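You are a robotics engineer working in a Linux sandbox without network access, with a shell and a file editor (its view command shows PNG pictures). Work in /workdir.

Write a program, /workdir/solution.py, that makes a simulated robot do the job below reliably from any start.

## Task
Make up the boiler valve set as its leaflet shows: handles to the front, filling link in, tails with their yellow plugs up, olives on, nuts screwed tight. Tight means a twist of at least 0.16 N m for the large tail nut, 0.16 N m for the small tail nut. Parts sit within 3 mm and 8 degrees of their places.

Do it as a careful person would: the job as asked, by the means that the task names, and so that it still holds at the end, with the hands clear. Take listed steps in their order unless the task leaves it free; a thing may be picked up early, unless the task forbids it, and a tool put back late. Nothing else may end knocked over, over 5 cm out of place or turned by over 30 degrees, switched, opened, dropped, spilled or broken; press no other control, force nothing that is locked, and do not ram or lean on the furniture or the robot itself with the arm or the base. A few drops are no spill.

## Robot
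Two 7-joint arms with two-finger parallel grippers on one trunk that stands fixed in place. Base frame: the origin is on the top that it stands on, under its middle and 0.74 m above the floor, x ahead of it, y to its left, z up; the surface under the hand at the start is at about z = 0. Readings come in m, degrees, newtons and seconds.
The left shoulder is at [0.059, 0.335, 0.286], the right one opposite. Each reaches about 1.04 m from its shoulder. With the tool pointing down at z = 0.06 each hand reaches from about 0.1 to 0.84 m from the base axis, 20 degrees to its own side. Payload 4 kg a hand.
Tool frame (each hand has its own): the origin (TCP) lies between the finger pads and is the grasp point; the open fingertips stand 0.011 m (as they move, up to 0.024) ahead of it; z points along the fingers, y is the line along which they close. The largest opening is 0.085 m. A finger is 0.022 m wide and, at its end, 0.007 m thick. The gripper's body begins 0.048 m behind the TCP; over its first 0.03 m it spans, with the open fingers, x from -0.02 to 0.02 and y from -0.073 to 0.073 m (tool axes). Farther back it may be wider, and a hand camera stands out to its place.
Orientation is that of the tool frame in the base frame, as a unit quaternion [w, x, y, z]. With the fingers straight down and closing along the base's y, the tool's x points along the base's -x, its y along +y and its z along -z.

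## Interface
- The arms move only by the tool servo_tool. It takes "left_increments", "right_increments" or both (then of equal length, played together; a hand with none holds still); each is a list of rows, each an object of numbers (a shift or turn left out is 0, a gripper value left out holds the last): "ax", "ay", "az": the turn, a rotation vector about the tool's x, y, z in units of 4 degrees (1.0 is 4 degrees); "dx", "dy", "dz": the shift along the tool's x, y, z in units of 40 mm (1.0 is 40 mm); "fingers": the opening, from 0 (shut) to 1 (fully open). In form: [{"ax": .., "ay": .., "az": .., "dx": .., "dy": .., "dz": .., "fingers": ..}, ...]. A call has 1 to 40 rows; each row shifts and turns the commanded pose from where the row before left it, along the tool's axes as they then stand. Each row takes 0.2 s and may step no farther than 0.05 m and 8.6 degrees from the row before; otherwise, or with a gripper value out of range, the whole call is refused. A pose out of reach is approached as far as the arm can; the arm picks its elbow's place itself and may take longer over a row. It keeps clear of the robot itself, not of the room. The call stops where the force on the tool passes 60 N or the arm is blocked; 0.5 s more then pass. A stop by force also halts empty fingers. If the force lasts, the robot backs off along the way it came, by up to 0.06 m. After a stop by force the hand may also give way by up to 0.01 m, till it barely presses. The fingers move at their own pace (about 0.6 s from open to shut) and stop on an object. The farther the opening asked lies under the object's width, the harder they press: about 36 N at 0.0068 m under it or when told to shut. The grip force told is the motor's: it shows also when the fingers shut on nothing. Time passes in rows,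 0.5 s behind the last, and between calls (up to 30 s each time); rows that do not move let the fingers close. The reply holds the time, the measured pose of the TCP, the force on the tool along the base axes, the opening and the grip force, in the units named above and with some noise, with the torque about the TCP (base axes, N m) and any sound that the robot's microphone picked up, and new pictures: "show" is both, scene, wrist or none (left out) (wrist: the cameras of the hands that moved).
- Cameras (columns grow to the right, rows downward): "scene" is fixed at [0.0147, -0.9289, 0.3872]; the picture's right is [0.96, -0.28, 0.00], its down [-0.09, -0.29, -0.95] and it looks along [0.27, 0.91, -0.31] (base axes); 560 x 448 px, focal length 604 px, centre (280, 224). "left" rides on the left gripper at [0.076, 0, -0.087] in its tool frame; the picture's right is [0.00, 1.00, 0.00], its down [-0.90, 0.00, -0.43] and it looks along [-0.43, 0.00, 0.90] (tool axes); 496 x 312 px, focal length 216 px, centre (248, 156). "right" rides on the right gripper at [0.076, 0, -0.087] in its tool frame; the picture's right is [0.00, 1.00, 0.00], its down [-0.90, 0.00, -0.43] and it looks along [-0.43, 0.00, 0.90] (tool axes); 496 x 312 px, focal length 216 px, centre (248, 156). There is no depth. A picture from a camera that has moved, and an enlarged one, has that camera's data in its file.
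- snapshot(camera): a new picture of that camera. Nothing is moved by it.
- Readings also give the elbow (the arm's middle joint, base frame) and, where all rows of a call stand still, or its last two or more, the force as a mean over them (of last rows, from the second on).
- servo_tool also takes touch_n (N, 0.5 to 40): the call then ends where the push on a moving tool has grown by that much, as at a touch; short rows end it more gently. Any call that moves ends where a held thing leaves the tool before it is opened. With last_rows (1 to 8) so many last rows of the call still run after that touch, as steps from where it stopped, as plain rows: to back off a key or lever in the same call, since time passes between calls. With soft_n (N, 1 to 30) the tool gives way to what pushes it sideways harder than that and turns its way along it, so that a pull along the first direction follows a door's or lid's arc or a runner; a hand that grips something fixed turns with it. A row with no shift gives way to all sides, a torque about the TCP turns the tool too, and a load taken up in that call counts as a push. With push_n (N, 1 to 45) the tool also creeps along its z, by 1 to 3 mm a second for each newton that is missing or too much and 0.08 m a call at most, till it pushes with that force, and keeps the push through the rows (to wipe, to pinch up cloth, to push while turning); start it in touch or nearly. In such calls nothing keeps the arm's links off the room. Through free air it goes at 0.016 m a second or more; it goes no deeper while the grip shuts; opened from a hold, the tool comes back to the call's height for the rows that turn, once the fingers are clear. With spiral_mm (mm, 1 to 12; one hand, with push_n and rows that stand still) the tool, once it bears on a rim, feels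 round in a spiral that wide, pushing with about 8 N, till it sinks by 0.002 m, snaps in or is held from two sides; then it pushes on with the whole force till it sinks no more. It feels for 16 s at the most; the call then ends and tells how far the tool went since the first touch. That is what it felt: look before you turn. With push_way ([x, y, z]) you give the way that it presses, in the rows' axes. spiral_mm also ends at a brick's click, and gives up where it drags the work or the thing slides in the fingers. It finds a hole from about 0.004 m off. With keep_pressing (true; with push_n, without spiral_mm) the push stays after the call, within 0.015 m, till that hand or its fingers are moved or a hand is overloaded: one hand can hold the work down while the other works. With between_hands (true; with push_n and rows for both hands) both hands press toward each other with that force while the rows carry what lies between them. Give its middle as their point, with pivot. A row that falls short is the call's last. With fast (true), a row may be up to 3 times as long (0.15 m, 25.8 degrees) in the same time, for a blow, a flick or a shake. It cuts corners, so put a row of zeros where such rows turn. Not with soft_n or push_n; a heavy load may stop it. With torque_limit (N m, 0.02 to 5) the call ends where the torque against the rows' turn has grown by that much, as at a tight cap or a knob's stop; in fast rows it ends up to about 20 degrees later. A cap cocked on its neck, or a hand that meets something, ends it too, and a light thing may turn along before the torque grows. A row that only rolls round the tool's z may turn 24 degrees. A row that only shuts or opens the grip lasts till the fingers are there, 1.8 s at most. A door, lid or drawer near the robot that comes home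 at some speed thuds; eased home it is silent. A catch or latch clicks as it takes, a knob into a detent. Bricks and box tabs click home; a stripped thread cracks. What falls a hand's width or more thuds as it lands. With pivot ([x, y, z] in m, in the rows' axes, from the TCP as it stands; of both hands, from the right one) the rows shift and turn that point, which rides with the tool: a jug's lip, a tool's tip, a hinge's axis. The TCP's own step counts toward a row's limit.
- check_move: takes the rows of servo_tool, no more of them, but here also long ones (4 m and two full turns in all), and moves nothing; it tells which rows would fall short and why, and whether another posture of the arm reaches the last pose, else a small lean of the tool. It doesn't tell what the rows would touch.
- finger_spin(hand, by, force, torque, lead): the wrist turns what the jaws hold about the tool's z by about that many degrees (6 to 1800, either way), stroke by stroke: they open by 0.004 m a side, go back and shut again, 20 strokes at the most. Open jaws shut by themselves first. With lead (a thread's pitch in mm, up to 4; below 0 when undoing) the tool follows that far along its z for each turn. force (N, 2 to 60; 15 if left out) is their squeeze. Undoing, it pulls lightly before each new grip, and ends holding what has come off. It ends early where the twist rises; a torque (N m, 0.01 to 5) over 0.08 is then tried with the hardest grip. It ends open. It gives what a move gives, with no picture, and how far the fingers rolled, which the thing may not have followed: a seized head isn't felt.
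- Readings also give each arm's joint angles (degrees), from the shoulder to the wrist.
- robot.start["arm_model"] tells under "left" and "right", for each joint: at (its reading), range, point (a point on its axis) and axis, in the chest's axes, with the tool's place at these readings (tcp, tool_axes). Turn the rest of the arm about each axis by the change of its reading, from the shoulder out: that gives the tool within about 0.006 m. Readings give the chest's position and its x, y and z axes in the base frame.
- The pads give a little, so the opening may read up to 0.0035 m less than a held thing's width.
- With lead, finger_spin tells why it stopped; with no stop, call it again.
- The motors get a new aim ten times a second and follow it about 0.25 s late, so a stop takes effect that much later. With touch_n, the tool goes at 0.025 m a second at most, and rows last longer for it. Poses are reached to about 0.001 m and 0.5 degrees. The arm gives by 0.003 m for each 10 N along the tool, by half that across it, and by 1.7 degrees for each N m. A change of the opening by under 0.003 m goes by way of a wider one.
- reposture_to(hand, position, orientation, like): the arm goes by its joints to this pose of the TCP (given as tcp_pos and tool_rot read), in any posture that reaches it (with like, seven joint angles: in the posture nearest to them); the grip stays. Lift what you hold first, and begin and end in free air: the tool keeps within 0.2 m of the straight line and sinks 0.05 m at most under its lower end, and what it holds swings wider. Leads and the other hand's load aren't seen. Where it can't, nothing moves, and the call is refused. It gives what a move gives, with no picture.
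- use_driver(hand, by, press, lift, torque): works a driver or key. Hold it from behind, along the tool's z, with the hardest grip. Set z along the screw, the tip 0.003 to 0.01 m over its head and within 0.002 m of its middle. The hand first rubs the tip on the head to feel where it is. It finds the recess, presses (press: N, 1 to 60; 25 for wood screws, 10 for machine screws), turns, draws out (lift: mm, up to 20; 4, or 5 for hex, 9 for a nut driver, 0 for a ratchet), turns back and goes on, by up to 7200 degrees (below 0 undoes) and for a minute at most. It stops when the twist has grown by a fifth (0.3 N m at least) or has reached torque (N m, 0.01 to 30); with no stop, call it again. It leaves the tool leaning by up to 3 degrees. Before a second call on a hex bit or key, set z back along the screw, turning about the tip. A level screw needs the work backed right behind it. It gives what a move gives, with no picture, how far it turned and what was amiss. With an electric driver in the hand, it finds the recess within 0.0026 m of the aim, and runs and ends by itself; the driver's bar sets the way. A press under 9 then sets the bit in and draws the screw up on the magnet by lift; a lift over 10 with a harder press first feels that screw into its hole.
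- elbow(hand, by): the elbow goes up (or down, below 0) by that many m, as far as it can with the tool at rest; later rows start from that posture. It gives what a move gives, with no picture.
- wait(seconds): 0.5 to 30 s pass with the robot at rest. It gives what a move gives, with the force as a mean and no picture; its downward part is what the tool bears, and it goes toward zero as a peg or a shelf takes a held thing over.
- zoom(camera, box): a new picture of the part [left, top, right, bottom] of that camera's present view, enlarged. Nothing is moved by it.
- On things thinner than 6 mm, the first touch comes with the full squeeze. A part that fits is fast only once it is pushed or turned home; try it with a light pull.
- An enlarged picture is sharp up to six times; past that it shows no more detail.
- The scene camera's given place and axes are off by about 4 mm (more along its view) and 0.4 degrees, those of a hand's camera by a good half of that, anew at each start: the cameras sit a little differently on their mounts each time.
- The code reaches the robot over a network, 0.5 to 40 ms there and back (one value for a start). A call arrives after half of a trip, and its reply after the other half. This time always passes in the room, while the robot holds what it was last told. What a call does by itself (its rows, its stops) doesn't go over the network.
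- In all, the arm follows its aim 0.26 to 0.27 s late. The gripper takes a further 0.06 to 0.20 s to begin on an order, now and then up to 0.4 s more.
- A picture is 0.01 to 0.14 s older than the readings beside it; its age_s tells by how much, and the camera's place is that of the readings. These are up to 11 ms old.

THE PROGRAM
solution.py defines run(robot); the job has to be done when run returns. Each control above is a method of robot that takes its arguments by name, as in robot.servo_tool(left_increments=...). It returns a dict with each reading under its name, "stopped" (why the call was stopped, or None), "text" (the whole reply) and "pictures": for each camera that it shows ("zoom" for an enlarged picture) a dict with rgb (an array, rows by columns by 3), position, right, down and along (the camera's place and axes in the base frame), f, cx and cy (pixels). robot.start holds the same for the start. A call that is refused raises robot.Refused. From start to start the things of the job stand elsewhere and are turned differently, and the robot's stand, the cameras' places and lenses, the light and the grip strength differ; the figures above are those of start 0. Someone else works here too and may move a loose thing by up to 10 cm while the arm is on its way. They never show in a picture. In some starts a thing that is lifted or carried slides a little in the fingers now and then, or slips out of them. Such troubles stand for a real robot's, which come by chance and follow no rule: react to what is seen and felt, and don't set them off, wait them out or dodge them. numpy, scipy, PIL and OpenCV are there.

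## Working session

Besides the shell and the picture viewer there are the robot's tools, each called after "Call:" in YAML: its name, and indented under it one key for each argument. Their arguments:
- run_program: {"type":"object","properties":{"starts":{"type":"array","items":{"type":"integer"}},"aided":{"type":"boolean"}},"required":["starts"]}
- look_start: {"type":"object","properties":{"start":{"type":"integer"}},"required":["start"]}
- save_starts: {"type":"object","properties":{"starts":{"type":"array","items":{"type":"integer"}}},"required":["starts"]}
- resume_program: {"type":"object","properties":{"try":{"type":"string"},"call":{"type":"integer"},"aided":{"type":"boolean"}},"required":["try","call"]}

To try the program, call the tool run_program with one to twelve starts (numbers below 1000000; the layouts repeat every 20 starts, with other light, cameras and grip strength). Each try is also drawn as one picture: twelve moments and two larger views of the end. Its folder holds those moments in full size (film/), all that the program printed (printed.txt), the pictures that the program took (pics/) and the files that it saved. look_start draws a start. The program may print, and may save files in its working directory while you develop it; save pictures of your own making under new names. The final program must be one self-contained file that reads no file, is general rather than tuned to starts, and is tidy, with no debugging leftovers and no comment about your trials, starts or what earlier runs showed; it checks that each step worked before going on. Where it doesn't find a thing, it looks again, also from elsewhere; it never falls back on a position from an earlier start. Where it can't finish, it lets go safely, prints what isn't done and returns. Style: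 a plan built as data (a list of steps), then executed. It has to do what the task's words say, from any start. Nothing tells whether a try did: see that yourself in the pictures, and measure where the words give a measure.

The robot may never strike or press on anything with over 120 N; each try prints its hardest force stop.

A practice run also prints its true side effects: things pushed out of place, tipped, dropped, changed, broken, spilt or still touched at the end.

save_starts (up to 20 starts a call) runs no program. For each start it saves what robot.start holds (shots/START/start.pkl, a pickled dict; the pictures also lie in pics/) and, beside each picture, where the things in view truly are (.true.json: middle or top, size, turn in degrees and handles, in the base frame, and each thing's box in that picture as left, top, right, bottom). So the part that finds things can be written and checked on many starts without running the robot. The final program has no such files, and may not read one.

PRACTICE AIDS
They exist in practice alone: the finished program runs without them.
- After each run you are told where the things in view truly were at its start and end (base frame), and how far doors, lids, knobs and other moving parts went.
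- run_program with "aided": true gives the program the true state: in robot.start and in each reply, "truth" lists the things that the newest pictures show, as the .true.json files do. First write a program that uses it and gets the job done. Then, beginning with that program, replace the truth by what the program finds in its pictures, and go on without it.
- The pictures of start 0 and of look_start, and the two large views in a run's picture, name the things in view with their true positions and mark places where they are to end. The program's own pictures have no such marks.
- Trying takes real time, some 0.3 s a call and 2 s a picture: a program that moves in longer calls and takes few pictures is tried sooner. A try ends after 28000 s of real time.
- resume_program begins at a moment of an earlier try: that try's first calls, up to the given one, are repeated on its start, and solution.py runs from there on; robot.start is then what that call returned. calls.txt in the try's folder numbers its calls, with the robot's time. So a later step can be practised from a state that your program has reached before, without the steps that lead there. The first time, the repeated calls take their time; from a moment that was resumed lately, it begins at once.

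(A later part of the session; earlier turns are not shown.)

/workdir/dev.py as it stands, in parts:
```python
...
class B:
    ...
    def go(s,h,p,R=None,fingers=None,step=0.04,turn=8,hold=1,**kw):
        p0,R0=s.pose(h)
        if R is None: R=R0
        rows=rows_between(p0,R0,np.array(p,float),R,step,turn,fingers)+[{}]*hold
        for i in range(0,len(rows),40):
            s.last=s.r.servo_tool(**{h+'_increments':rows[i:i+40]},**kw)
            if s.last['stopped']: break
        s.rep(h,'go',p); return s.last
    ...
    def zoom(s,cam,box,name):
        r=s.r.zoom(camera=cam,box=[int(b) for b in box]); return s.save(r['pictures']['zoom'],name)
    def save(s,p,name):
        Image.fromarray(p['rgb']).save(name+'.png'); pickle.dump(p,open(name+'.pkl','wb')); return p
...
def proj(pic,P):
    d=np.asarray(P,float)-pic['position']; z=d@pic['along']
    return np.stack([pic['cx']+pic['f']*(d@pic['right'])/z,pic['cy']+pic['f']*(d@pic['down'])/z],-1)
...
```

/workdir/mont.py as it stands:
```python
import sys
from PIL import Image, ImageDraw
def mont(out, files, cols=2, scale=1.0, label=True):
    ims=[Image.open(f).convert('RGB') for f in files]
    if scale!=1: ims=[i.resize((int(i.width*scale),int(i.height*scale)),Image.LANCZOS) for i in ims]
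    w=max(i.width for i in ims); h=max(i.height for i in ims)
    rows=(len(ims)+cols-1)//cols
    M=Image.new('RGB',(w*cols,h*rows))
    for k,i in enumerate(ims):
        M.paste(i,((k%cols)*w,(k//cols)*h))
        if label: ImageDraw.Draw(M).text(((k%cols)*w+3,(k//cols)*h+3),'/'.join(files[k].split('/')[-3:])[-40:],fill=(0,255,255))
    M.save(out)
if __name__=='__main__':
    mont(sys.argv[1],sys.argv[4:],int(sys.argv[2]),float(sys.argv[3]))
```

Call:
run_program:
  starts: [0]
  aided: true

```text
start 0: the program ran to its end; ended at 75 s after 72 calls; force stops 0; side effects: none; picture: runs/007_start0/film.png
truly, at the start (base frame, m): large red-handled valve middle [0.294, 0.33, 0.049], turned -92.0 degrees; large plugged copper tail middle [0.378, -0.426, 0.051], turned -86.0 degrees; large tail olive middle [0.223, -0.438, 0.028], turned -86.0 degrees; small red-handled valve middle [0.29, 0.215, 0.049], turned -92.0 degrees; small plugged copper tail middle [0.364, -0.241, 0.051], turned -86.0 degrees; small tail olive middle [0.209, -0.252, 0.029], turned -86.0 degrees; small blue-handled valve middle [0.394, 0.212, 0.049], turned -92.0 degrees; small plugged copper tail middle [0.369, -0.302, 0.051], turned -86.0 degrees; small tail olive middle [0.214, -0.314, 0.029], turned -86.0 degrees; large blue-handled valve middle [0.397, 0.327, 0.049], turned -92.0 degrees; large plugged copper tail middle [0.373, -0.364, 0.051], turned -86.0 degrees; large tail olive middle [0.219, -0.376, 0.028], turned -86.0 degrees; filling link middle [0.212, 0.273, 0.029], turned -92.0 degrees; large tail nut middle [0.298, -0.432, 0.026], turned -86.0 degrees; small tail nut middle [0.284, -0.247, 0.026], turned -86.0 degrees; small tail nut middle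 [0.298, -0.298, 0.026], turned 77.0 degrees
truly, at the end (base frame, m): large red-handled valve middle [0.294, 0.33, 0.049], turned -92.0 degrees; large plugged copper tail middle [0.378, -0.426, 0.051], turned -86.0 degrees; large tail olive middle [0.223, -0.438, 0.028], turned -86.0 degrees; small red-handled valve middle [0.29, 0.215, 0.049], turned -92.0 degrees; small plugged copper tail middle [0.364, -0.241, 0.051], turned -86.0 degrees; small tail olive middle [0.209, -0.252, 0.029], turned -86.0 degrees; small blue-handled valve middle [0.394, 0.212, 0.049], turned -92.0 degrees; small plugged copper tail middle [0.369, -0.302, 0.051], turned -86.0 degrees; small tail olive middle [0.214, -0.314, 0.029], turned -86.0 degrees; large blue-handled valve middle [0.397, 0.327, 0.049], turned -92.0 degrees; large plugged copper tail middle [0.373, -0.364, 0.051], turned -86.0 degrees; large tail olive middle [0.219, -0.376, 0.028], turned -86.0 degrees; filling link middle [0.212, 0.273, 0.029], turned -92.0 degrees; large tail nut middle [0.298, -0.432, 0.026], turned -86.0 degrees; small tail nut middle [0.284, -0.247, 0.026], turned -86.0 degrees; small tail nut middle [0.298, -0.298, 0.026], turned 77.0 degrees
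 -0.0186, 0.2004] q [-0.002, -0.382, 0.924, -0.003] F [-0.2, 0.1, 0.5] T [0.02, -0.03, -0.06] w 0.085 g 0.2 J [34.3, 24.6, -29.6, 99.9, 13.7, 58.9, 66.3]  
go left [0.327, -0.018, 0.14] t 54.3 pos [0.3274, -0.0178, 0.1395] q [-0.001, 0.002, 1.0, 0.003] F [0.7, -0.1, -0.4] T [0.03, 0.0, -0.02] w 0.085 g 0.0 J [28.0, 34.1, -36.6, 101.1, 24.8, 53.3, 105.1]  
go left [0.297, -0.018, 0.2] t 55.6 pos [0.2967, -0.0185, 0.2001] q [0.004, 0.001, 1.0, 0.0] F [-0.1, 0.6, 0.8] T [-0.03, 0.03, 0.01] w 0.085 g 0.1 J [27.8, 27.1, -40.3, 99.6, 20.2, 60.5, 104.9]  
go left [0.38, 0.12, 0.25] t 58.9 pos [0.38, 0.1214, 0.2503] q [0.004, 0.708, -0.706, 0.001] F [0.3, 0.3, 0.4] T [0.01, -0.01, 0.01] w 0.085 g 0.1 J [16.8, 14.7, -19.8, 101.5, 5.0, 64.7, 51.7]  
[ 0.38       -0.04060692  0.34887288]
go right [0.36, -0.1, 0.3] t 62.0 pos [0.3589, -0.0988, 0.2989] q [0.001, 0.704, 0.71, -0.001] F [-0.3, 0.9, -0.3] T [0.0, -0.04, 0.01] w 0.0853 g 0.1 J [76.4, 12.8, 48.3, 97.4, -9.7, 74.3, 64.3]  
go right [0.38, -0.1222, 0.1759] t 64.5 pos [0.3793, -0.1219, 0.1762] q [-0.298, 0.644, 0.639, 0.298] F [-1.1, 0.0, -0.4] T [0.05, -0.01, 0.01] w 0.0853 g 0.0 J [13.6, 28.0, 25.1, 129.5, -70.6, 67.2, 154.9]  
go left [0.38, 0.12, 0.25] t 65.5 pos [0.3806, 0.1198, 0.249] q [0.0, 0.708, -0.706, -0.001] F [-0.1, 0.0, 1.0] T [0.03, 0.02, 0.02] w 0.085 g 0.1 J [17.4, 15.1, -19.9, 101.2, 5.7, 64.8, 50.9]  
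rows left None t 66.3 pos [0.3806, 0.1199, 0.249] q [0.0, 0.708, -0.706, -0.001] F [-0.7, 0.3, 0.6] T [-0.01, 0.02, 0.0] w 0.085 g 0.0 J [17.4, 15.1, -19.9, 101.2, 5.7, 64.8, 50.9]  
rows left None t 67.7 pos [0.3806, 0.1199, 0.249] q [0.0, 0.708, -0.706, -0.001] F [0.0, 0.0, -0.1] T [0.03, -0.02, 0.01] w 0.0419 g 0.1 J [17.4, 15.1, -19.9, 101.2, 5.7, 64.8, 50.9]  
rows left None t 69.0 pos [0.3806, 0.1199, 0.249] q [0.0, 0.708, -0.706, -0.001] F [0.3, 0.5, 0.3] T [-0.02, 0.0, 0.0] w 0.0318 g 0.0 J [17.4, 15.1, -19.9, 101.2, 5.7, 64.8, 50.9]  
rows left None t 70.2 pos [0.3806, 0.1199, 0.249] q [0.0, 0.708, -0.706, -0.001] F [-0.2, 0.7, 0.3] T [-0.02, 0.0, 0.02] w 0.0241 g 0.1 J [17.4, 15.1, -19.9, 101.2, 5.7, 64.8, 50.9]  
rows left None t 71.4 pos [0.3806, 0.1199, 0.249] q [0.0, 0.708, -0.706, -0.001] F [0.6, 1.4, 1.3] T [0.01, 0.0, 0.03] w 0.0148 g 0.0 J [17.4, 15.1, -19.9, 101.2, 5.7, 64.8, 50.9]  
go left [0.38, 0.12, 0.25] t 74.8 pos [0.3793, 0.12, 0.2499] q [-0.002, 1.0, 0.0, 0.002] F [-0.5, -0.3, -0.3] T [0.02, 0.03, 0.01] w 0.0148 g 0.1 J [29.1, 13.7, -5.2, 101.8, 1.6, 64.5, -34.9]
```

```bash
cd /workdir/runs/007_start0; python3 /workdir/mont.py /workdir/tmp/m.png 4 0.8 cal_right_0[0-7].png cal_right_1[23].png cal_left_1[67].png grip_*.png own_32.png own_15.png; grep -c STOP printed.txt
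```

```text
0
```

View /workdir/tmp/m.png

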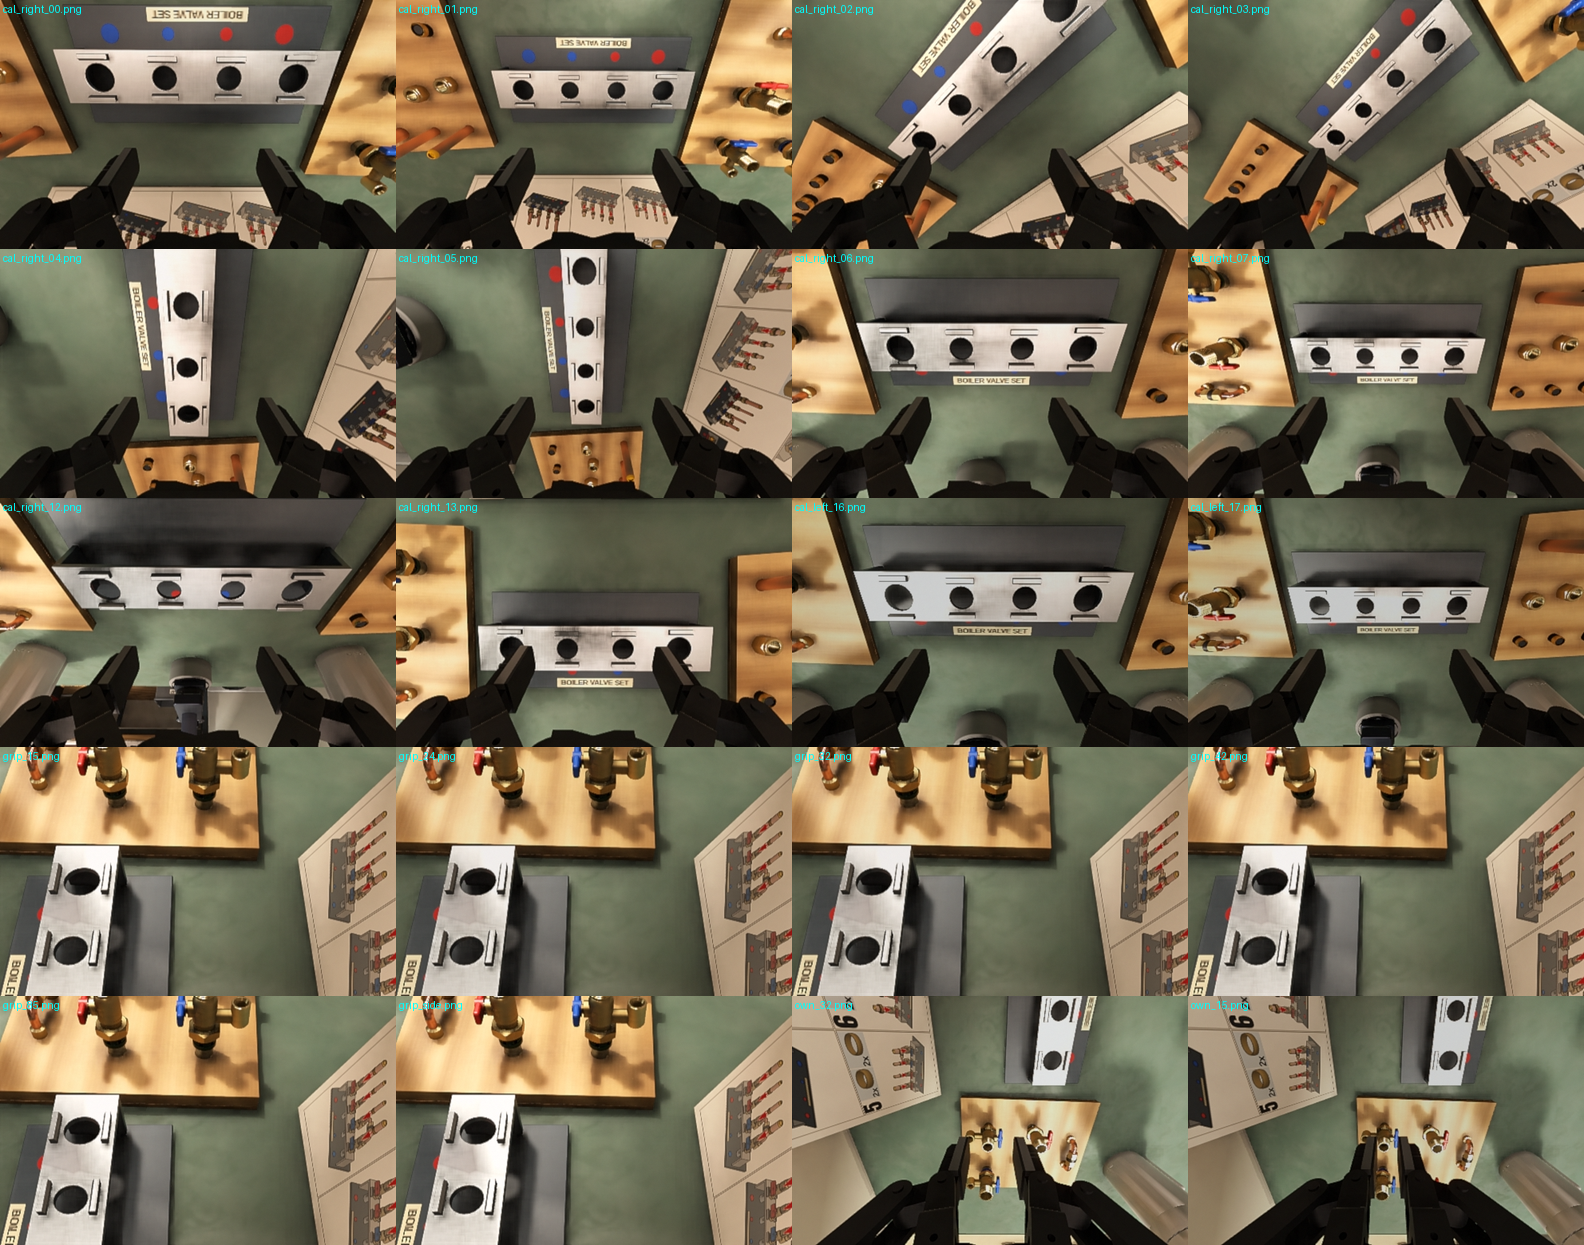

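```bash
cd /workdir; cat > ba.py <<'EOF'
import sys,glob,cv2
from dev import *
from scipy.optimize import least_squares
from scipy.ndimage import map_coordinates, gaussian_filter
np.set_printoptions(precision=2,suppress=True,linewidth=150)
def camof(p,c=np.zeros(6)):
    R=np.stack([p['right'],p['down'],p['along']],1); U,_,V=np.linalg.svd(R); R=U@V
    return p['position']+R@c[:3], R@Rot.from_rotvec(c[3:6]).as_matrix()
def pj(p,c,P):
    o,R=camof(p,c); d=(P-o)@R; return np.stack([p['cx']+p['f']*d[...,0]/d[...,2],p['cy']+p['f']*d[...,1]/d[...,2]],-1)
def bp(p,c,uv,z,k1=0,fs=1):
    o,R=camof(p,c); x=(uv-[p['cx'],p['cy']])/p['f']/fs; x=x*(1+k1*(x**2).sum(1))[:,None]
    d=np.c_[x,np.ones(len(x))]@R.T; return o+d*((z-o[2])/d[:,2])[:,None]
def edges(p,c,C,r,span,n=48):
    g=p['rgb'].astype(float).mean(2); a=np.linspace(0,2*np.pi,n,endpoint=False)
    rad=np.c_[np.cos(a),np.sin(a),0*a]; s=np.linspace(-span,span,61)
    uv=pj(p,c,C+rad[:,None,:]*(r+s)[None,:,None])
    ok=(uv[...,0].min(1)>2)&(uv[...,0].max(1)<g.shape[1]-2)&(uv[...,1].min(1)>2)&(uv[...,1].max(1)<g.shape[0]-2)
    v=map_coordinates(g,[uv[...,1]-0.5,uv[...,0]-0.5],order=3,mode='nearest')
    d=np.gradient(gaussian_filter(v,(0,1.5)),axis=1); i=d[:,2:-2].argmax(1)+2; j=np.arange(n)
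    off=0.5*(d[j,i-1]-d[j,i+1])/(d[j,i-1]-2*d[j,i]+d[j,i+1]-1e-9)
    ss=np.interp(i+np.clip(off,-1,1),np.arange(61),s)
    return pj(p,c,C+rad*(r+ss)[:,None])[ok&(d[j,i]>1.5)]
if __name__=='__main__':
  for h in ('right','left'):
    pics=[pickle.load(open(f,'rb')) for f in sorted(glob.glob(f'runs/007_start0/cal_{h}_*.pkl'))]
    pics=[p for p in pics if p['R'][2,2]<-0.99 or h=='right' and p['position'][0]>0.4]
    x=np.r_[np.zeros(6),0.05,np.array([[0.3,y,r] for y,r in ((0.075,0.015),(0.013,0.012),(-0.049,0.012),(-0.111,0.015))]).ravel(),0,1]
    for span in (0.006,0.004,0.002,0.002):
        H=x[7:19].reshape(4,3)
        E=[(p,k,edges(p,x[:6],np.r_[H[k,:2],x[6]],H[k,2],span)) for p in pics for k in range(4)]
        E=[e for e in E if len(e[2])>30 and not (e[2][:,1].max()>175 and np.abs(e[2][:,0]-248).max()>70)]
        def res(x,split=False):
            H=x[7:19].reshape(4,3); out=[]
            for p,k,uv in E: out.append((np.linalg.norm(bp(p,x[:6],uv,x[6],x[19],x[20])[:,:2]-H[k,:2],axis=1)-H[k,2])*1000)
            return out if split else np.r_[np.concatenate(out),x[:3]*1000/2*0.3]
        r=least_squares(res,x,loss='soft_l1',f_scale=0.15,x_scale=1e-3); x=r.x
    H=x[7:19].reshape(4,3)
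    print(h,'cam',x[:3]*1000,np.degrees(x[3:6]),'z',x[6]*1000,'k1,fs',x[19],x[20]); print(H*1000, np.diff(H[:,1])*1000,'med',np.median(np.abs(r.fun)))
    for p in pics:
        o=[]
        for q,k,uv in E:
            if q is p:
                P=bp(p,x[:6],uv,x[6],x[19],x[20])[:,:2]
                f=least_squares(lambda y:(np.linalg.norm(P-y[:2],axis=1)-y[2])*1000,H[k],loss='soft_l1',f_scale=0.1); o.append((f.x-H[k])*1000)
        print(np.round(p['position'],2),*o)
EOF
python3 ba.py
```

```text
right cam [0. 0. 0.] [-1.91  0.87 31.  ] z 141.7233903447554 k1,fs -4340.7797899222205 192157.16693338755
[[296.52 -17.83   1.47]
 [296.52 -17.83   1.47]
 [296.52 -17.83   1.47]
 [307.17 -70.62  54.18]] [ -0.     0.   -52.79] med 4.561275613289284e-06
[ 0.25 -0.02  0.23]
[ 0.22 -0.02  0.29]
[0.27 0.02 0.23]
[0.24 0.04 0.29]
[0.3  0.03 0.23]
[0.3  0.06 0.29]
[ 0.34 -0.02  0.23] [0.02 0.05 0.  ] [0.02 0.05 0.  ] [0.02 0.05 0.  ]
[ 0.37 -0.02  0.29] [0.09 0.01 0.  ] [0.09 0.01 0.  ] [0.09 0.01 0.  ]
[ 0.33 -0.05  0.23] [ 0.02  0.03 -0.  ] [ 0.02  0.03 -0.  ] [ 0.02  0.03 -0.  ]
[ 0.35 -0.07  0.29] [-0.04 -0.02  0.  ] [-0.04 -0.02  0.  ] [-0.04 -0.02  0.  ]
[ 0.3  -0.06  0.23] [ 0.01 -0.02  0.  ] [ 0.01 -0.02  0.  ] [ 0.01 -0.02  0.  ]
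[ 0.3  -0.09  0.29] [-0.03  0.03  0.  ] [-0.03  0.03  0.  ] [-0.03  0.03  0.  ]
[ 0.4  -0.02  0.19]
left cam [-2.4   0.07  0.04] [  1.     4.51 160.83] z 144.2061933718657 k1,fs -230456.40205828467 183.03328675211992
[[      296.73       -18.01         1.68]
 [      296.73       -18.01         1.68]
 [      296.73       -18.01         1.68]
 [-39157815.46    -55976.72        15.  ]] [     0.       -0.   -55958.71] med 0.004379602143173532
[0.3  0.03 0.23] [-475.63  296.81  560.57] [-568.75  466.13  735.34] [-339.71   37.32  341.3 ]
[0.3  0.06 0.29] [-323.06   20.21  323.5 ] [-1031.51    81.73  1034.56] [ 1.39 -0.89 -1.64]
[ 0.34 -0.02  0.23] [-228.33 -102.02  248.57] [-320.57 -148.86  351.9 ] [-346.58 -146.47  374.78]
[ 0.37 -0.02  0.29] [-0.94 -1.39 -1.66] [-0.94 -1.39 -1.66] [-0.94 -1.39 -1.66]
[ 0.3  -0.06  0.23] [-836.05 -223.69  864.69] [-763.42 -234.04  797.67] [-302.81  -94.97  316.53]
[ 0.3  -0.09  0.29] [ 0.17  1.66 -1.65] [ 0.16  1.65 -1.64] [ 0.15  1.65 -1.63]
[ 0.27 -0.05  0.23]
[ 0.24 -0.07  0.29]
[ 0.25 -0.02  0.23]
[ 0.22 -0.02  0.29]
```

```bash
cd /workdir; python3 - <<'EOF'
import re
s=open('ba.py').read()
s=s.replace("[0.3,y,r] for y,r in ((0.075,0.015),(0.013,0.012),(-0.049,0.012),(-0.111,0.015))","[*bp(p0,np.zeros(6),np.array([uv],float),0.05)[0,:2],r] for uv,r in (((366,96),0.015),((286,96),0.012),((205,96),0.012),((125,96),0.015))")
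s=s.replace("    x=np.r_[np.zeros(6)","    p0=pickle.load(open('runs/007_start0/cal_right_00.pkl','rb'))\n    x=np.r_[np.zeros(6)")
s=s.replace("for p,k,uv in E: out.append((np.linalg.norm(bp(p,x[:6],uv,x[6],x[19],x[20])[:,:2]-H[k,:2],axis=1)-H[k,2])*1000)",
"for p,k,uv in E:\n                P=bp(p,x[:6],uv,x[6],x[19],x[20])[:,:2]; out.append((np.linalg.norm(P-H[k,:2],axis=1)/H[k,2]-1)*13)")
s=s.replace("x[:3]*1000/2*0.3]","x[:3]*1000/2*0.3,x[19]*30,(x[20]-1)*30]")
open('ba.py','w').write(s)
EOF
python3 ba.py
```

```text
right cam [-0.    1.18 -1.07] [-0.12  0.04 -0.5 ] z 49.711688915363176 k1,fs -0.0004849706925396964 1.0006628817760173
[[ 284.79   78.65   14.36]
 [ 284.99   13.02   12.34]
 [ 285.18  -52.71   12.34]
 [ 285.35 -118.48   14.38]] [-65.62 -65.73 -65.77] med 0.1304055401570574
[ 0.25 -0.02  0.23] [0.08 0.02 0.09] [ 0.04 -0.02  0.07] [-0.03  0.04  0.04] [0.01 0.12 0.05]
[ 0.22 -0.02  0.29] [-0.16 -0.08 -0.1 ] [-0.15 -0.15 -0.15] [-0.12  0.03 -0.1 ] [-0.01  0.02 -0.02]
[0.27 0.02 0.23] [-0.07  0.01  0.08] [ 0.01  0.04 -0.01]
[0.24 0.04 0.29] [-0.06 -0.1  -0.01] [-0.03 -0.15 -0.08] [ 0.   -0.19 -0.12]
[0.3  0.03 0.23] [0.08 0.19 0.06] [ 0.06  0.2  -0.  ] [ 0.1  -0.   -0.07]
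[0.3  0.06 0.29] [ 0.2  -0.13  0.06] [ 0.07 -0.11 -0.07] [ 0.06 -0.28 -0.16] [ 0.04 -0.46 -0.2 ]
[ 0.34 -0.02  0.23] [-0.08  0.3   0.16] [-0.07  0.16  0.1 ] [-0.03  0.13  0.05] [0.01 0.12 0.04]
[ 0.37 -0.02  0.29] [ 0.1 -0.  -0. ] [ 0.21 -0.07 -0.1 ] [ 0.08 -0.1  -0.1 ] [ 0.04 -0.09 -0.1 ]
[ 0.33 -0.05  0.23] [-0.07  0.33  0.1 ] [-0.03  0.09  0.13] [ 0.01 -0.05  0.16]
[ 0.35 -0.07  0.29] [ 0.06 -0.09 -0.1 ] [ 0.04 -0.14 -0.04] [-0.03 -0.2  -0.05] [-0.01 -0.04 -0.02]
[ 0.3  -0.06  0.23] [-0.16  0.12 -0.07] [-0.04 -0.    0.07] [0.   0.09 0.11]
[ 0.3  -0.09  0.29] [ 0.    0.21 -0.14] [-0.    0.06 -0.17] [ 0.04 -0.06 -0.05] [ 0.03 -0.05  0.03]
[ 0.4  -0.02  0.19] [ 0.   -0.16  0.09] [ 0.03 -0.11  0.01] [ 0.01 -0.02 -0.01] [-0.17  0.14 -0.02]
left cam [ -1.3  -13.34  36.24] [-0.12  0.04 -0.58] z 17.1590027512256 k1,fs 0.005076140161734655 0.987360098126997
[[ 284.66   78.39   14.48]
 [ 285.25   11.96   12.46]
 [ 285.83  -54.27   12.46]
 [ 286.38 -120.59   14.53]] [-66.43 -66.22 -66.32] med 0.149203648784898
[0.3  0.03 0.23] [ 0.29 -0.4   0.11] [ 0.4  -0.47  0.04] [ 0.51 -0.73 -0.04]
[0.3  0.06 0.29] [0.05 0.1  0.05] [ 0.1   0.34 -0.03] [ 0.05  0.22 -0.14] [ 0.06 -0.04 -0.12]
[ 0.34 -0.02  0.23] [ 0.21 -0.18  0.07] [ 0.05 -0.07  0.02] [-0.08  0.07  0.05] [-0.12 -0.03  0.07]
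[ 0.37 -0.02  0.29] [-0.15  0.17 -0.03] [-0.14  0.19 -0.15] [-0.12  0.03 -0.12] [-0.09  0.02 -0.04]
[ 0.3  -0.06  0.23] [-0.    0.27 -0.05] [0.06 0.21 0.14] [0.14 0.06 0.17]
[ 0.3  -0.09  0.29] [ 0.08 -0.14 -0.22] [ 0.19 -0.15 -0.04] [ 0.19 -0.1   0.02] [0.23 0.12 0.06]
[ 0.27 -0.05  0.23] [-0.05 -0.11  0.03] [ 0.07 -0.04  0.08]
[ 0.24 -0.07  0.29] [-0.1   0.04 -0.09] [-0.15  0.04 -0.05] [-0.08  0.12  0.03]
[ 0.25 -0.02  0.23] [-0.31 -0.49  0.13] [-0.19 -0.2   0.04] [-0.15 -0.02  0.02] [-0.13  0.05  0.06]
[ 0.22 -0.02  0.29] [ 0.    0.02 -0.01] [ 0.    0.14 -0.08] [-0.03  0.13 -0.14] [ 0.    0.04 -0.06]
```

```bash
cd /workdir; cat > ba2.py <<'EOF'
from ba import *
def centre(p,c,C,r):
    y=np.r_[C[:2],r]
    for span in (0.005,0.003,0.002):
        uv=edges(p,c,np.r_[y[:2],C[2]],y[2],span)
        if len(uv)<38 or (uv[:,1].max()>175 and np.abs(uv[:,0]-248).max()>70): return None
        P=bp(p,c,uv,C[2])[:,:2]
        y=least_squares(lambda y:(np.linalg.norm(P-y[:2],axis=1)-y[2])*1000,y,loss='soft_l1',f_scale=0.1,x_scale=1e-3).x
    return pj(p,c,np.r_[y[:2],C[2]]),y[2]
H0=np.array([[0.2848,0.078,0.05],[0.285,0.013,0.05],[0.2852,-0.0525,0.05],[0.2853,-0.118,0.05]]); R0=[0.0145,0.0125,0.0125,0.0145]
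for h in ('right','left'):
    pics=[pickle.load(open(f,'rb')) for f in sorted(glob.glob(f'runs/007_start0/cal_{h}_*.pkl'))]
    pics=[p for p in pics if p['R'][2,2]<-0.99 or h=='right' and p['position'][0]>0.4]
    O=[(p,k,centre(p,np.zeros(6),H0[k],R0[k])) for p in pics for k in range(4)]; O=[(p,k,o[0],o[1]) for p,k,o in O if o]
    for free in (0,1):
        def res(x):
            out=[]
            for p,k,uv,r in O:
                C=np.array([x[6]+(k-1.5)*x[9]*np.sin(x[10]),x[7]-(k-1.5)*x[9]*np.cos(x[10]),x[8]])
                w=(pj(p,x[:6],C)-[248,156])/p['f']; w=w*(1+x[11]*(w@w))*(1+x[12])*p['f']+[248,156]
                out+=list((w-uv)/0.1)
            return np.r_[out,x[:3]/0.002,x[3:6]/0.005,x[11:]*(1 if free else 1e5)]
        r=least_squares(res,np.r_[np.zeros(6),0.285,-0.02,0.05,0.065,0,0,0],x_scale=1e-3); x=r.x
        sd=np.sqrt(np.diag(np.linalg.inv(r.jac.T@r.jac)))
        print(h,x[:3]*1000,np.degrees(x[3:6]),x[6:10]*1000,np.degrees(x[10]),x[11:]*100,'rms px',np.sqrt(np.mean(r.fun[:-8]**2))*0.1); print('  sd',sd[:3]*1000,np.degrees(sd[3:6]),sd[6:10]*1000,sd[11:]*100)
    print(np.array([o[3] for o in O])*1000)
    p=pics[0]; R=np.stack([p['right'],p['down'],p['along']],1)
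    for p in pics[:6]:
        R=np.stack([p['right'],p['down'],p['along']],1); print(p['R'].T@(p['position']-p['tcp'])*1000, np.degrees(Rot.from_matrix(p['R'].T@R).as_rotvec()))
EOF
python3 ba2.py
```

```text
right [ 0.01  1.48 -1.57] [-0.08  0.04 -0.5 ] [285.05 -19.87  49.81  65.89] 0.15212744030070824 [-0.  0.] rms px 0.1150452092433286
  sd [0.1  0.14 0.25] [0.03 0.02 0.06] [0.02 0.02 0.12 0.09] [0. 0.]
right [ 0.02  1.33 -1.58] [-0.1   0.03 -0.5 ] [285.08 -19.86  49.83  65.75] 0.15325344342376387 [-0.28  0.29] rms px 0.11278885547444224
  sd [0.1  0.16 0.35] [0.03 0.02 0.06] [0.04 0.02 0.13 0.19] [0.21 0.32]
[14.35 12.3  12.25 14.25 14.17 12.1  12.14 14.22 12.3  12.19 14.27 12.17 12.11 12.28 12.2  14.13 14.32 12.18 12.07 14.06 14.35 12.3  12.27 14.32
 14.22 12.14 12.15 14.2  12.31 12.35 14.11 12.2  12.21 14.28 14.14 12.28 12.34 14.1  12.08 12.21 14.33 14.14 12.12 12.16 14.24]
[ 75.43   0.1  -87.45] [-19.9  -19.93  88.43]
[ 75.23   0.37 -87.25] [-19.85 -20.    88.43]
[ 75.73   0.24 -87.54] [-19.93 -20.04  88.34]
[ 75.83   0.31 -87.48] [-19.89 -20.04  88.38]
[ 76.15   0.32 -87.32] [-20.07 -20.11  88.45]
[ 76.     0.41 -87.3 ] [-19.94 -20.07  88.42]
left [-1.43 -1.47  9.53] [-0.06  0.01 -0.29] [285.56 -21.13  44.49  66.06] 0.22331863959327855 [ 0. -0.] rms px 0.22203095870360606
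  sd [0.1  0.74 1.57] [0.03 0.03 0.1 ] [0.02 0.03 1.75 0.1 ] [0. 0.]
left [-1.42 -1.29  9.63] [-0.05  0.01 -0.28] [285.51 -21.13  44.56  66.29] 0.21288209564330407 [-0.08 -0.43] rms px 0.2214164565480608
  sd [0.11 0.76 1.57] [0.03 0.03 0.1 ] [0.04 0.03 1.77 0.21] [0.22 0.34]
[12.84 12.71 14.71 14.71 12.57 12.44 14.5  14.79 12.7  12.76 14.86 14.58 12.44 12.47 14.67 14.65 12.83 12.89 14.36 12.54 12.64 12.75 12.8  12.51
 12.57 14.72 14.87 12.78 12.71 14.81 14.66 12.53 12.45 14.58]
[ 75.02   0.58 -87.49] [-19.97 -20.09  88.38]
[ 74.93   0.53 -87.22] [-20.   -19.96  88.44]
[ 76.45   0.75 -87.3 ] [-20.05 -20.02  88.41]
[ 76.4   0.7 -87.4] [-20.   -19.98  88.51]
[ 76.4   -0.86 -87.73] [-19.9  -19.92  88.39]
[ 76.65  -0.8  -87.08] [-19.96 -19.98  88.44]
```

```bash
cd /workdir; cat > ba3.py <<'EOF'
from ba import *
M=[]
for i in range(20):
    d=pickle.load(open(f'shots/{i}/start.pkl','rb'))
    for h in ('left','right'):
        p=d['pictures'][h]; R=q2R(d[h+'_tool_rot']); Rc=np.stack([p['right'],p['down'],p['along']],1)
        M.append(np.r_[R.T@(p['position']-d[h+'_tcp_pos'])*1000,np.degrees(Rot.from_matrix(R.T@Rc).as_rotvec()),np.degrees(np.arcsin(-(R.T@Rc)[0,2]))])
M=np.array(M); print(M.mean(0),M.std(0))
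for h in ('right','left'):
    pics=[pickle.load(open(f,'rb')) for f in sorted(glob.glob(f'runs/007_start0/cal_{h}_*.pkl'))]
    def res(x):
        o=[]
        for p in pics:
            Rc=camof(p)[1]
            o+=list(np.degrees(Rot.from_matrix(Rc.T@Rot.from_rotvec(x[:3]).as_matrix()@p['R']@Rot.from_rotvec(x[3:6]).as_matrix()).as_rotvec()))
            Rt=Rc@Rot.from_rotvec(x[3:6]).as_matrix().T
            o+=list((p['tcp']+Rt@x[6:9]+x[9:12]-p['position'])*1000)
        return np.r_[o,x[2]*10,x[11]*100]
    r=least_squares(res,np.r_[0,0,0,np.radians([-20,-20,88.4]),0.076,0,-0.087,0,0,0],x_scale=1e-3); x=r.x
    print(h,np.degrees(x[:6]),x[6:]*1000); print(r.fun[:-2].reshape(-1,6).std(0))
EOF
python3 ba3.py
```

```text
[ 75.63  -0.15 -87.29 -19.98 -20.01  88.38  25.5 ] [0.61 0.51 0.15 0.05 0.06 0.07 0.04]
right [ -0.04   0.05  -0.06 -19.99 -19.99  88.36] [ 75.73  -0.08 -86.77   0.2    0.24   0.57]
[0.04 0.04 0.05 0.14 0.11 0.16]
left [ -0.04   0.01   0.01 -19.96 -20.01  88.44] [ 75.75  -0.04 -87.19   0.67  -0.83   0.18]
[0.05 0.04 0.04 0.09 0.08 0.17]
```

```bash
cd /workdir
mkdir -p parts; cat > parts/10_core.py <<'EOF'
"""Makes up the boiler valve set: valves, filling link, tails, olives and nuts, in the leaflet's order."""
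from dataclasses import dataclass, field

import cv2
import numpy as np
from scipy.ndimage import gaussian_filter1d, map_coordinates, maximum_filter
from scipy.optimize import least_squares
from scipy.spatial.transform import Rotation

MM = 0.001
UP = np.array([0.0, 0.0, 1.0])


class Trouble(Exception):
    """A step did not come out as it should."""


# ---------------------------------------------------------------- geometry

def turn(axis, degrees):
    axis = np.asarray(axis, float)
    return Rotation.from_rotvec(axis / np.linalg.norm(axis) * np.radians(degrees)).as_matrix()


def down(yaw, pitch=0.0):
    """Tool axes with the fingers down and the camera towards `yaw` degrees, pitched about the closing axis."""
    return turn(UP, yaw) @ np.diag([1.0, -1.0, -1.0]) @ turn((0, 1, 0), pitch)


def heading(degrees):
    return np.array([np.cos(np.radians(degrees)), np.sin(np.radians(degrees)), 0.0])


def bearing(vector):
    return float(np.degrees(np.arctan2(vector[1], vector[0])))


def wrap(degrees, period=360.0):
    return (degrees + period / 2) % period - period / 2


def at_height(point, z):
    return np.array([point[0], point[1], z])


def apart(a, b):
    """Distance seen from above."""
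    return float(np.hypot(a[0] - b[0], a[1] - b[1]))


def rotvec(axes):
    return np.degrees(Rotation.from_matrix(axes).as_rotvec())


def from_rotvec(degrees):
    return Rotation.from_rotvec(np.radians(degrees)).as_matrix()
EOF
cat > parts/20_view.py <<'EOF'


# ---------------------------------------------------------------- pictures

CAMERA_PLACE = np.array([0.0757, 0.0, -0.0873])
CAMERA_AXES = turn((0, 1, 0), -25.5) @ np.array([[0.0, -1.0, 0.0], [1.0, 0.0, 0.0], [0.0, 0.0, 1.0]])


class View:
    """A hand camera's picture with its pose; `mount` corrects the camera's seat (shift and turn)."""

    def __init__(self, picture, tcp, width, mount):
        told = np.stack([picture["right"], picture["down"], picture["along"]], axis=1)
        self.tool = Rotation.from_matrix(told).as_matrix() @ CAMERA_AXES.T
        self.tcp, self.width = np.array(tcp), width
        self.rgb = np.asarray(picture["rgb"], np.float32)
        self.f, self.centre = picture["f"], np.array([picture["cx"], picture["cy"]])
        self.seat(mount)

    def seat(self, mount):
        self.eye = self.tcp + self.tool @ (CAMERA_PLACE + mount[:3])
        self.axes = self.tool @ from_rotvec(mount[3:]) @ CAMERA_AXES

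    def project(self, points):
        local = (np.asarray(points) - self.eye) @ self.axes
        return self.centre + self.f * local[..., :2] / np.maximum(local[..., 2:], 1e-4)

    def rays(self, pixels):
        flat = (np.asarray(pixels, float) - self.centre) / self.f
        return np.concatenate([flat, np.ones(flat.shape[:-1] + (1,))], axis=-1) @ self.axes.T

    def on_level(self, pixels, z):
        rays = self.rays(pixels)
        return self.eye + rays * (z - self.eye[2]) / rays[..., 2:]

    def inside(self, pixels, margin=1.0):
        rows, columns = self.rgb.shape[:2]
        return np.all((pixels > margin) & (pixels < np.array([columns, rows]) - margin), axis=-1)

    def sample(self, points, image=None):
        """Colours at the given points in space."""
        pixels = (self.project(points) - 0.5).astype(np.float32)
        grid = pixels.reshape(-1, pixels.shape[-2], 2)
        image = self.rgb if image is None else image
        values = cv2.remap(image, grid[..., 0], grid[..., 1], cv2.INTER_CUBIC, borderMode=cv2.BORDER_REPLICATE)
        return values.reshape(pixels.shape[:-1] + image.shape[2:])


class Plan:
    """A view redrawn as seen from straight above, true to scale at one height."""

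    def __init__(self, view, middle, half, step):
        half = np.broadcast_to(half, 2)
        xs, ys = (np.arange(-h, h + step / 2, step) for h in half)
        self.step = step
        self.points = np.asarray(middle) + np.stack(np.meshgrid(xs, ys, [0.0], indexing="ij"), axis=-1)[:, :, 0]
        self.rgb = np.clip(view.sample(self.points), 0, 255)
        self.seen = view.inside(view.project(self.points))
EOF
cat > parts/30_arm.py <<'EOF'


# ---------------------------------------------------------------- arms

FULL_OPENING = 0.085
WRIST_BACK = 0.31


def fingertip(width):
    """How far the fingertips stand ahead of the TCP at this opening."""
    return 0.024 - 0.0569 + np.sqrt(0.0572 ** 2 - (width / 2 - 0.0058) ** 2)


class Arm:
    def __init__(self, robot, side, shared):
        self.robot, self.side, self.shared = robot, side, shared
        self.mount = np.zeros(6)
        model = robot.start["arm_model"][side]
        self.shoulder = np.array(model["point"][1]) + np.array(robot.start["chest position"])
        self.aim = self.pose()

    def reading(self, name):
        return self.shared["reply"][f"{self.side}_{name}"]

    def pose(self):
        w, x, y, z = self.reading("tool_rot")
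        return np.array(self.reading("tcp_pos")), Rotation.from_quat([x, y, z, w]).as_matrix()

    @property
    def tcp(self):
        return self.pose()[0]

    @property
    def axes(self):
        return self.pose()[1]

    @property
    def width(self):
        return self.reading("width")

    def call(self, name, **arguments):
        self.shared["reply"] = getattr(self.robot, name)(**arguments)
        return self.shared["reply"]

    def play(self, poses, width=None, rest=0, **options):
        """Runs through the poses, one row each; tells why the arm was stopped, if it was."""
        poses = list(poses)
        poses += [poses[-1] if poses else self.aim] * rest
        for first in range(0, len(poses), 40):
            rows, (place, axes) = [], self.aim
            for next_place, next_axes in poses[first:first + 40]:
                values = np.r_[axes.T @ (next_place - place) / 0.04, rotvec(axes.T @ next_axes) / 4]
                rows.append(dict(zip(("dx", "dy", "dz", "ax", "ay", "az"), map(float, values))))
                if width is not None:
                    rows[-1]["fingers"] = float(np.clip(width / FULL_OPENING, 0, 1))
                place, axes = next_place, next_axes
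            reply = self.call("servo_tool", **{f"{self.side}_increments": rows}, **options)
            self.aim = (place, axes)
            if reply["stopped"] or np.linalg.norm(self.tcp - place) > 6 * MM:
                self.aim = self.pose()
                return reply["stopped"] or "fell short"
        return None

    def line(self, place, axes=None, step=0.04, swing=8.0, start=None):
        """Poses along a straight line from the present aim."""
        start_place, start_axes = start or self.aim
        whole = rotvec(start_axes.T @ (start_axes if axes is None else axes))
        count = max(1, int(np.ceil(max(np.linalg.norm(place - start_place) / step, np.linalg.norm(whole) / swing))))
        return [(start_place + (place - start_place) * k / count, start_axes @ from_rotvec(whole * k / count))
                for k in range(1, count + 1)]

    def move(self, place, axes=None, width=None, step=0.04, rest=0, **options):
        return self.play(self.line(np.asarray(place, float), axes, step), width, rest, **options)

    def fingers(self, width):
        self.play([self.aim], width)
        return self.width

    def picture(self):
        self.play([], rest=1, show="wrist")
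        return View(self.shared["reply"]["pictures"][self.side], self.tcp, self.width, self.mount)

    def close_up(self, point, radius):
        """An enlarged picture of a ball of this radius about the point."""
        self.play([], rest=1)
        lens = self.robot.start["pictures"][self.side]
        rows, columns = lens["rgb"].shape[:2]
        place, axes = self.pose()
        local = (axes.T @ (point - place) - CAMERA_PLACE - self.mount[:3]) @ CAMERA_AXES
        pixel = np.array([lens["cx"], lens["cy"]]) + lens["f"] * local[:2] / local[2]
        high = np.clip(lens["f"] * radius * np.linalg.norm(local) / local[2] ** 2, rows / 12, rows / 2)
        half = np.array([high * columns / rows, high])
        pixel = np.clip(pixel, half, np.array([columns, rows]) - half)
        box = [int(round(v)) for v in np.r_[pixel - half, pixel + half]]
        reply = self.robot.zoom(camera=self.side, box=box)
        return View(reply["pictures"]["zoom"], place, self.width, self.mount)
EOF
cat > build.py <<'EOF'
import glob
src=''.join(open(f).read() for f in sorted(glob.glob('/workdir/parts/*.py')))
open('/workdir/main.py','w').write(src)
EOF
cat > rec.py <<'EOF'
"""dev: recording proxy + helpers"""
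import pickle, os, numpy as np, main
from PIL import Image
VERB=[1]
class Rec:
    def __init__(s,robot):
        s._r=robot; s.start=robot.start; s.Refused=robot.Refused; s.n=0; s.truth=robot.start.get('truth'); s.log=open('log.txt','w')
    def __getattr__(s,name):
        def f(**kw):
            r=getattr(s._r,name)(**kw); s.n+=1
            if r.get('truth'): s.truth=r['truth']
            h=kw.get('hand') or ('left' if 'left_increments' in kw else 'right' if 'right_increments' in kw else None)
            o={k:v for k,v in kw.items() if 'increments' not in k}
            if h and 'time_s' in r:
                rows=kw.get(h+'_increments',[])
                s.log.write(f"#{s.n} {r['time_s']} {name[:6]} {h[0]} n{len(rows)} {o if o else ''} p{np.round(np.array(r[h+'_tcp_pos'])*1000,1).tolist()} q{r[h+'_tool_rot']} F{r[h+'_force']} T{r[h+'_ft_torque']} w{r[h+'_width']*1000:.1f} g{r[h+'_gripper_force']} J{[round(a) for a in r[h+'_joint angles']]} {r['stopped'] or ''} {({k:v for k,v in r.items() if not k.startswith(('left','right','chest')) and k not in ('stopped','text','time_s','pictures','truth','taken')} or '')}\n")
            else: s.log.write(f"#{s.n} {name} {o}\n")
            s.log.flush(); s.last=r
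            return r
        return f
def keep(view,name):
    os.makedirs('v',exist_ok=True)
    d=dict(view.__dict__); d['rgb']=view.rgb.astype(np.uint8); pickle.dump(d,open(f'v/{name}.pkl','wb')); Image.fromarray(d['rgb']).save(f'v/{name}.png'); return view
def load(path):
    v=main.View.__new__(main.View); v.__dict__.update(pickle.load(open(path,'rb'))); v.rgb=v.rgb.astype(np.float32); return v
def show(ims,path,cols=4,scale=1,labels=None):
    import cv2
    ims=[np.clip(i,0,255).astype(np.uint8) for i in ims]; ims=[np.dstack([i]*3) if i.ndim==2 else i for i in ims]
    if scale!=1: ims=[cv2.resize(i,None,fx=scale,fy=scale,interpolation=cv2.INTER_AREA if scale<1 else cv2.INTER_CUBIC) for i in ims]
    h=max(i.shape[0] for i in ims); w=max(i.shape[1] for i in ims); M=np.zeros((h*((len(ims)+cols-1)//cols),w*cols,3),np.uint8)
    for k,i in enumerate(ims):
        M[k//cols*h:k//cols*h+i.shape[0],k%cols*w:k%cols*w+i.shape[1]]=i
        if labels: cv2.putText(M,str(labels[k]),(k%cols*w+2,k//cols*h+11),0,0.4,(0,255,255),1)
    Image.fromarray(M).save(path)
EOF
python3 build.py
cat > solution.py <<'EOF'
import sys; sys.path.insert(0,'/workdir')
from main import *
from rec import *
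import json
def swing(a,p,y0,y1,pitch=0):
    n=max(1,int(np.ceil(abs(y1-y0)/90))); p0=a.aim[0]; poses=[]; s=a.aim
    for i in range(1,n+1):
        poses+=a.line(p0+(p-p0)*i/n,down(y0+(y1-y0)*i/n,pitch*i/n),start=s); s=poses[-1]
    a.play(poses,rest=1)
def run(robot):
    robot=Rec(robot); sh={'reply':robot.start}; L=Arm(robot,'left',sh); R=Arm(robot,'right',sh)
    T=robot.start['truth']; json.dump(T,open('truth.json','w'))
    get=lambda n:[t for t in T if n in t['name']]
    lr=get('large red')[0]; lt=get('large plugged')[0]
    st=max(get('small plugged'),key=lambda t:t['centre'][1]); sr=get('small red')[0]
    C=np.array([(st['centre'][0]-0.08+sr['centre'][0])/2,(st['centre'][1]+sr['centre'][1])/2,0])
    R.move([0.38,0,0.27],down(180),rest=1); keep(R.picture(),'survey_jig')
    y=180
    for k,(yy,z,off) in enumerate(((180,0.13,-0.02),(90,0.17,-0.01),(0,0.13,-0.02),(0,0.2,0.04),(-80,0.17,-0.01))):
        swing(R,C+UP*z+heading(yy)*off,y,yy); y=yy; keep(R.picture(),f'cal_r{k}')
    swing(R,np.array([0.33,-0.25,0.25]),y,0); swing(R,np.array([0.27,-0.36,0.27]),0,0,-10)
    keep(R.picture(),'survey_parts')
    swing(L,np.array([0.36,0.3,0.25]),180,0); swing(L,np.array([0.28,0.3,0.27]),0,0,-10); keep(L.picture(),'survey_valves')
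    y=0
    for k,(yy,z,off) in enumerate(((80,0.17,-0.01),(0,0.13,-0.02),(0,0.2,0.04),(-90,0.17,-0.01),(-180,0.13,-0.02))):
        swing(L,C+UP*z+heading(yy)*off,y,yy); y=yy; keep(L.picture(),f'cal_l{k}')
    swing(L,np.array([0.33,0.25,0.22]),y,0)
    def shots(a,t,tag,rad):
        c=at_height(t['centre'],t['foot_top_z'][1])
        for k,(off,h) in enumerate(((-0.06,0.04),(0,0.04))):
            p=c+[off,0,h]
            if a is R and 'tail' in t['name'] and 'plug' not in t['name'] or 'link' in t['name']: p[2]=max(p[2],0.125 if k==0 and 'link' in tag else 0.075)
            pitch=0
            while np.linalg.norm(p-down(0,pitch)[:,2]*WRIST_BACK-a.shoulder)<0.27: pitch-=1
            a.move(at_height(a.aim[0],0.16)); a.move(at_height(p,0.16),down(0,pitch)); a.move(p,width=0.05,rest=1)
            keep(a.close_up(c,rad),f'{tag}_{k}')
    for i,t in enumerate(get('handled')): shots(L,t,'valve_'+t['name'][0]+t['name'][6],0.04)
    shots(L,get('link')[0],'link',0.04)
    for n,tag in (('plugged','tail'),('nut','nut'),('olive','olive')):
        for s in ('large','small'):
            t=[t for t in get(n) if s in t['name']]
            if t: shots(R,t[0],f'{tag}_{s[0]}',0.025)
EOF
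```

```text
(no output)
```

Call:
run_program:
  starts: [0]
  aided: true

```text
start 0: the program ran to its end; ended at 147 s after 139 calls; force stops 0; side effects: none; picture: runs/008_start0/film.png
truly, at the start (base frame, m): large red-handled valve middle [0.294, 0.33, 0.049], turned -92.0 degrees; large plugged copper tail middle [0.378, -0.426, 0.051], turned -86.0 degrees; large tail olive middle [0.223, -0.438, 0.028], turned -86.0 degrees; small red-handled valve middle [0.29, 0.215, 0.049], turned -92.0 degrees; small plugged copper tail middle [0.364, -0.241, 0.051], turned -86.0 degrees; small tail olive middle [0.209, -0.252, 0.029], turned -86.0 degrees; small blue-handled valve middle [0.394, 0.212, 0.049], turned -92.0 degrees; small plugged copper tail middle [0.369, -0.302, 0.051], turned -86.0 degrees; small tail olive middle [0.214, -0.314, 0.029], turned -86.0 degrees; large blue-handled valve middle [0.397, 0.327, 0.049], turned -92.0 degrees; large plugged copper tail middle [0.373, -0.364, 0.051], turned -86.0 degrees; large tail olive middle [0.219, -0.376, 0.028], turned -86.0 degrees; filling link middle [0.212, 0.273, 0.029], turned -92.0 degrees; large tail nut middle [0.298, -0.432, 0.026], turned -86.0 degrees; small tail nut middle [0.284, -0.247, 0.026], turned -86.0 degrees; small tail nut middle [0.298, -0.298, 0.026], turned 77.0 degrees
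truly, at the end (base frame, m): large red-handled valve middle [0.294, 0.33, 0.049], turned -92.0 degrees; large plugged copper tail middle [0.378, -0.426, 0.051], turned -86.0 degrees; large tail olive middle [0.223, -0.438, 0.028], turned -86.0 degrees; small red-handled valve middle [0.29, 0.215, 0.049], turned -92.0 degrees; small plugged copper tail middle [0.364, -0.241, 0.051], turned -86.0 degrees; small tail olive middle [0.209, -0.252, 0.029], turned -86.0 degrees; small blue-handled valve middle [0.394, 0.212, 0.049], turned -92.0 degrees; small plugged copper tail middle [0.369, -0.302, 0.051], turned -86.0 degrees; small tail olive middle [0.214, -0.314, 0.029], turned -86.0 degrees; large blue-handled valve middle [0.397, 0.327, 0.049], turned -92.0 degrees; large plugged copper tail middle [0.373, -0.364, 0.051], turned -86.0 degrees; large tail olive middle [0.219, -0.376, 0.028], turned -86.0 degrees; filling link middle [0.212, 0.273, 0.029], turned -92.0 degrees; large tail nut middle [0.298, -0.432, 0.026], turned -86.0 degrees; small tail nut middle [0.284, -0.247, 0.026], turned -86.0 degrees; small tail nut middle [0.298, -0.298, 0.026], turned 77.0 degrees
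```

```bash
cd /workdir/runs/008_start0; grep -v "zoom" log.txt | grep -E "short|stop|block|reach" | cut -c1-330 | head; tail -3 log.txt | cut -c1-300; cd v; python3 /workdir/mont.py /workdir/tmp/m.png 5 0.75 survey*.png valve*.png link*.png tail*.png nut*.png oli*.png
```

```text
#137 146.4 servo_ r n4  p[209.1, -252.2, 75.4] q[0.002, 0.986, -0.001, -0.166] F[-0.1, -0.5, -0.9] T[0.03, -0.02, 0.0] w50.0 g0.1 J[156, -34, 129, 141, 30, 39, -52]  
#138 147.2 servo_ r n1  p[209.1, -252.2, 75.6] q[0.003, 0.986, 0.0, -0.165] F[0.1, -0.1, 0.0] T[0.01, -0.01, 0.02] w50.0 g0.0 J[156, -34, 129, 141, 30, 39, -52]  
#139 zoom {'camera': 'right', 'box': [187, 119, 307, 194]}
```

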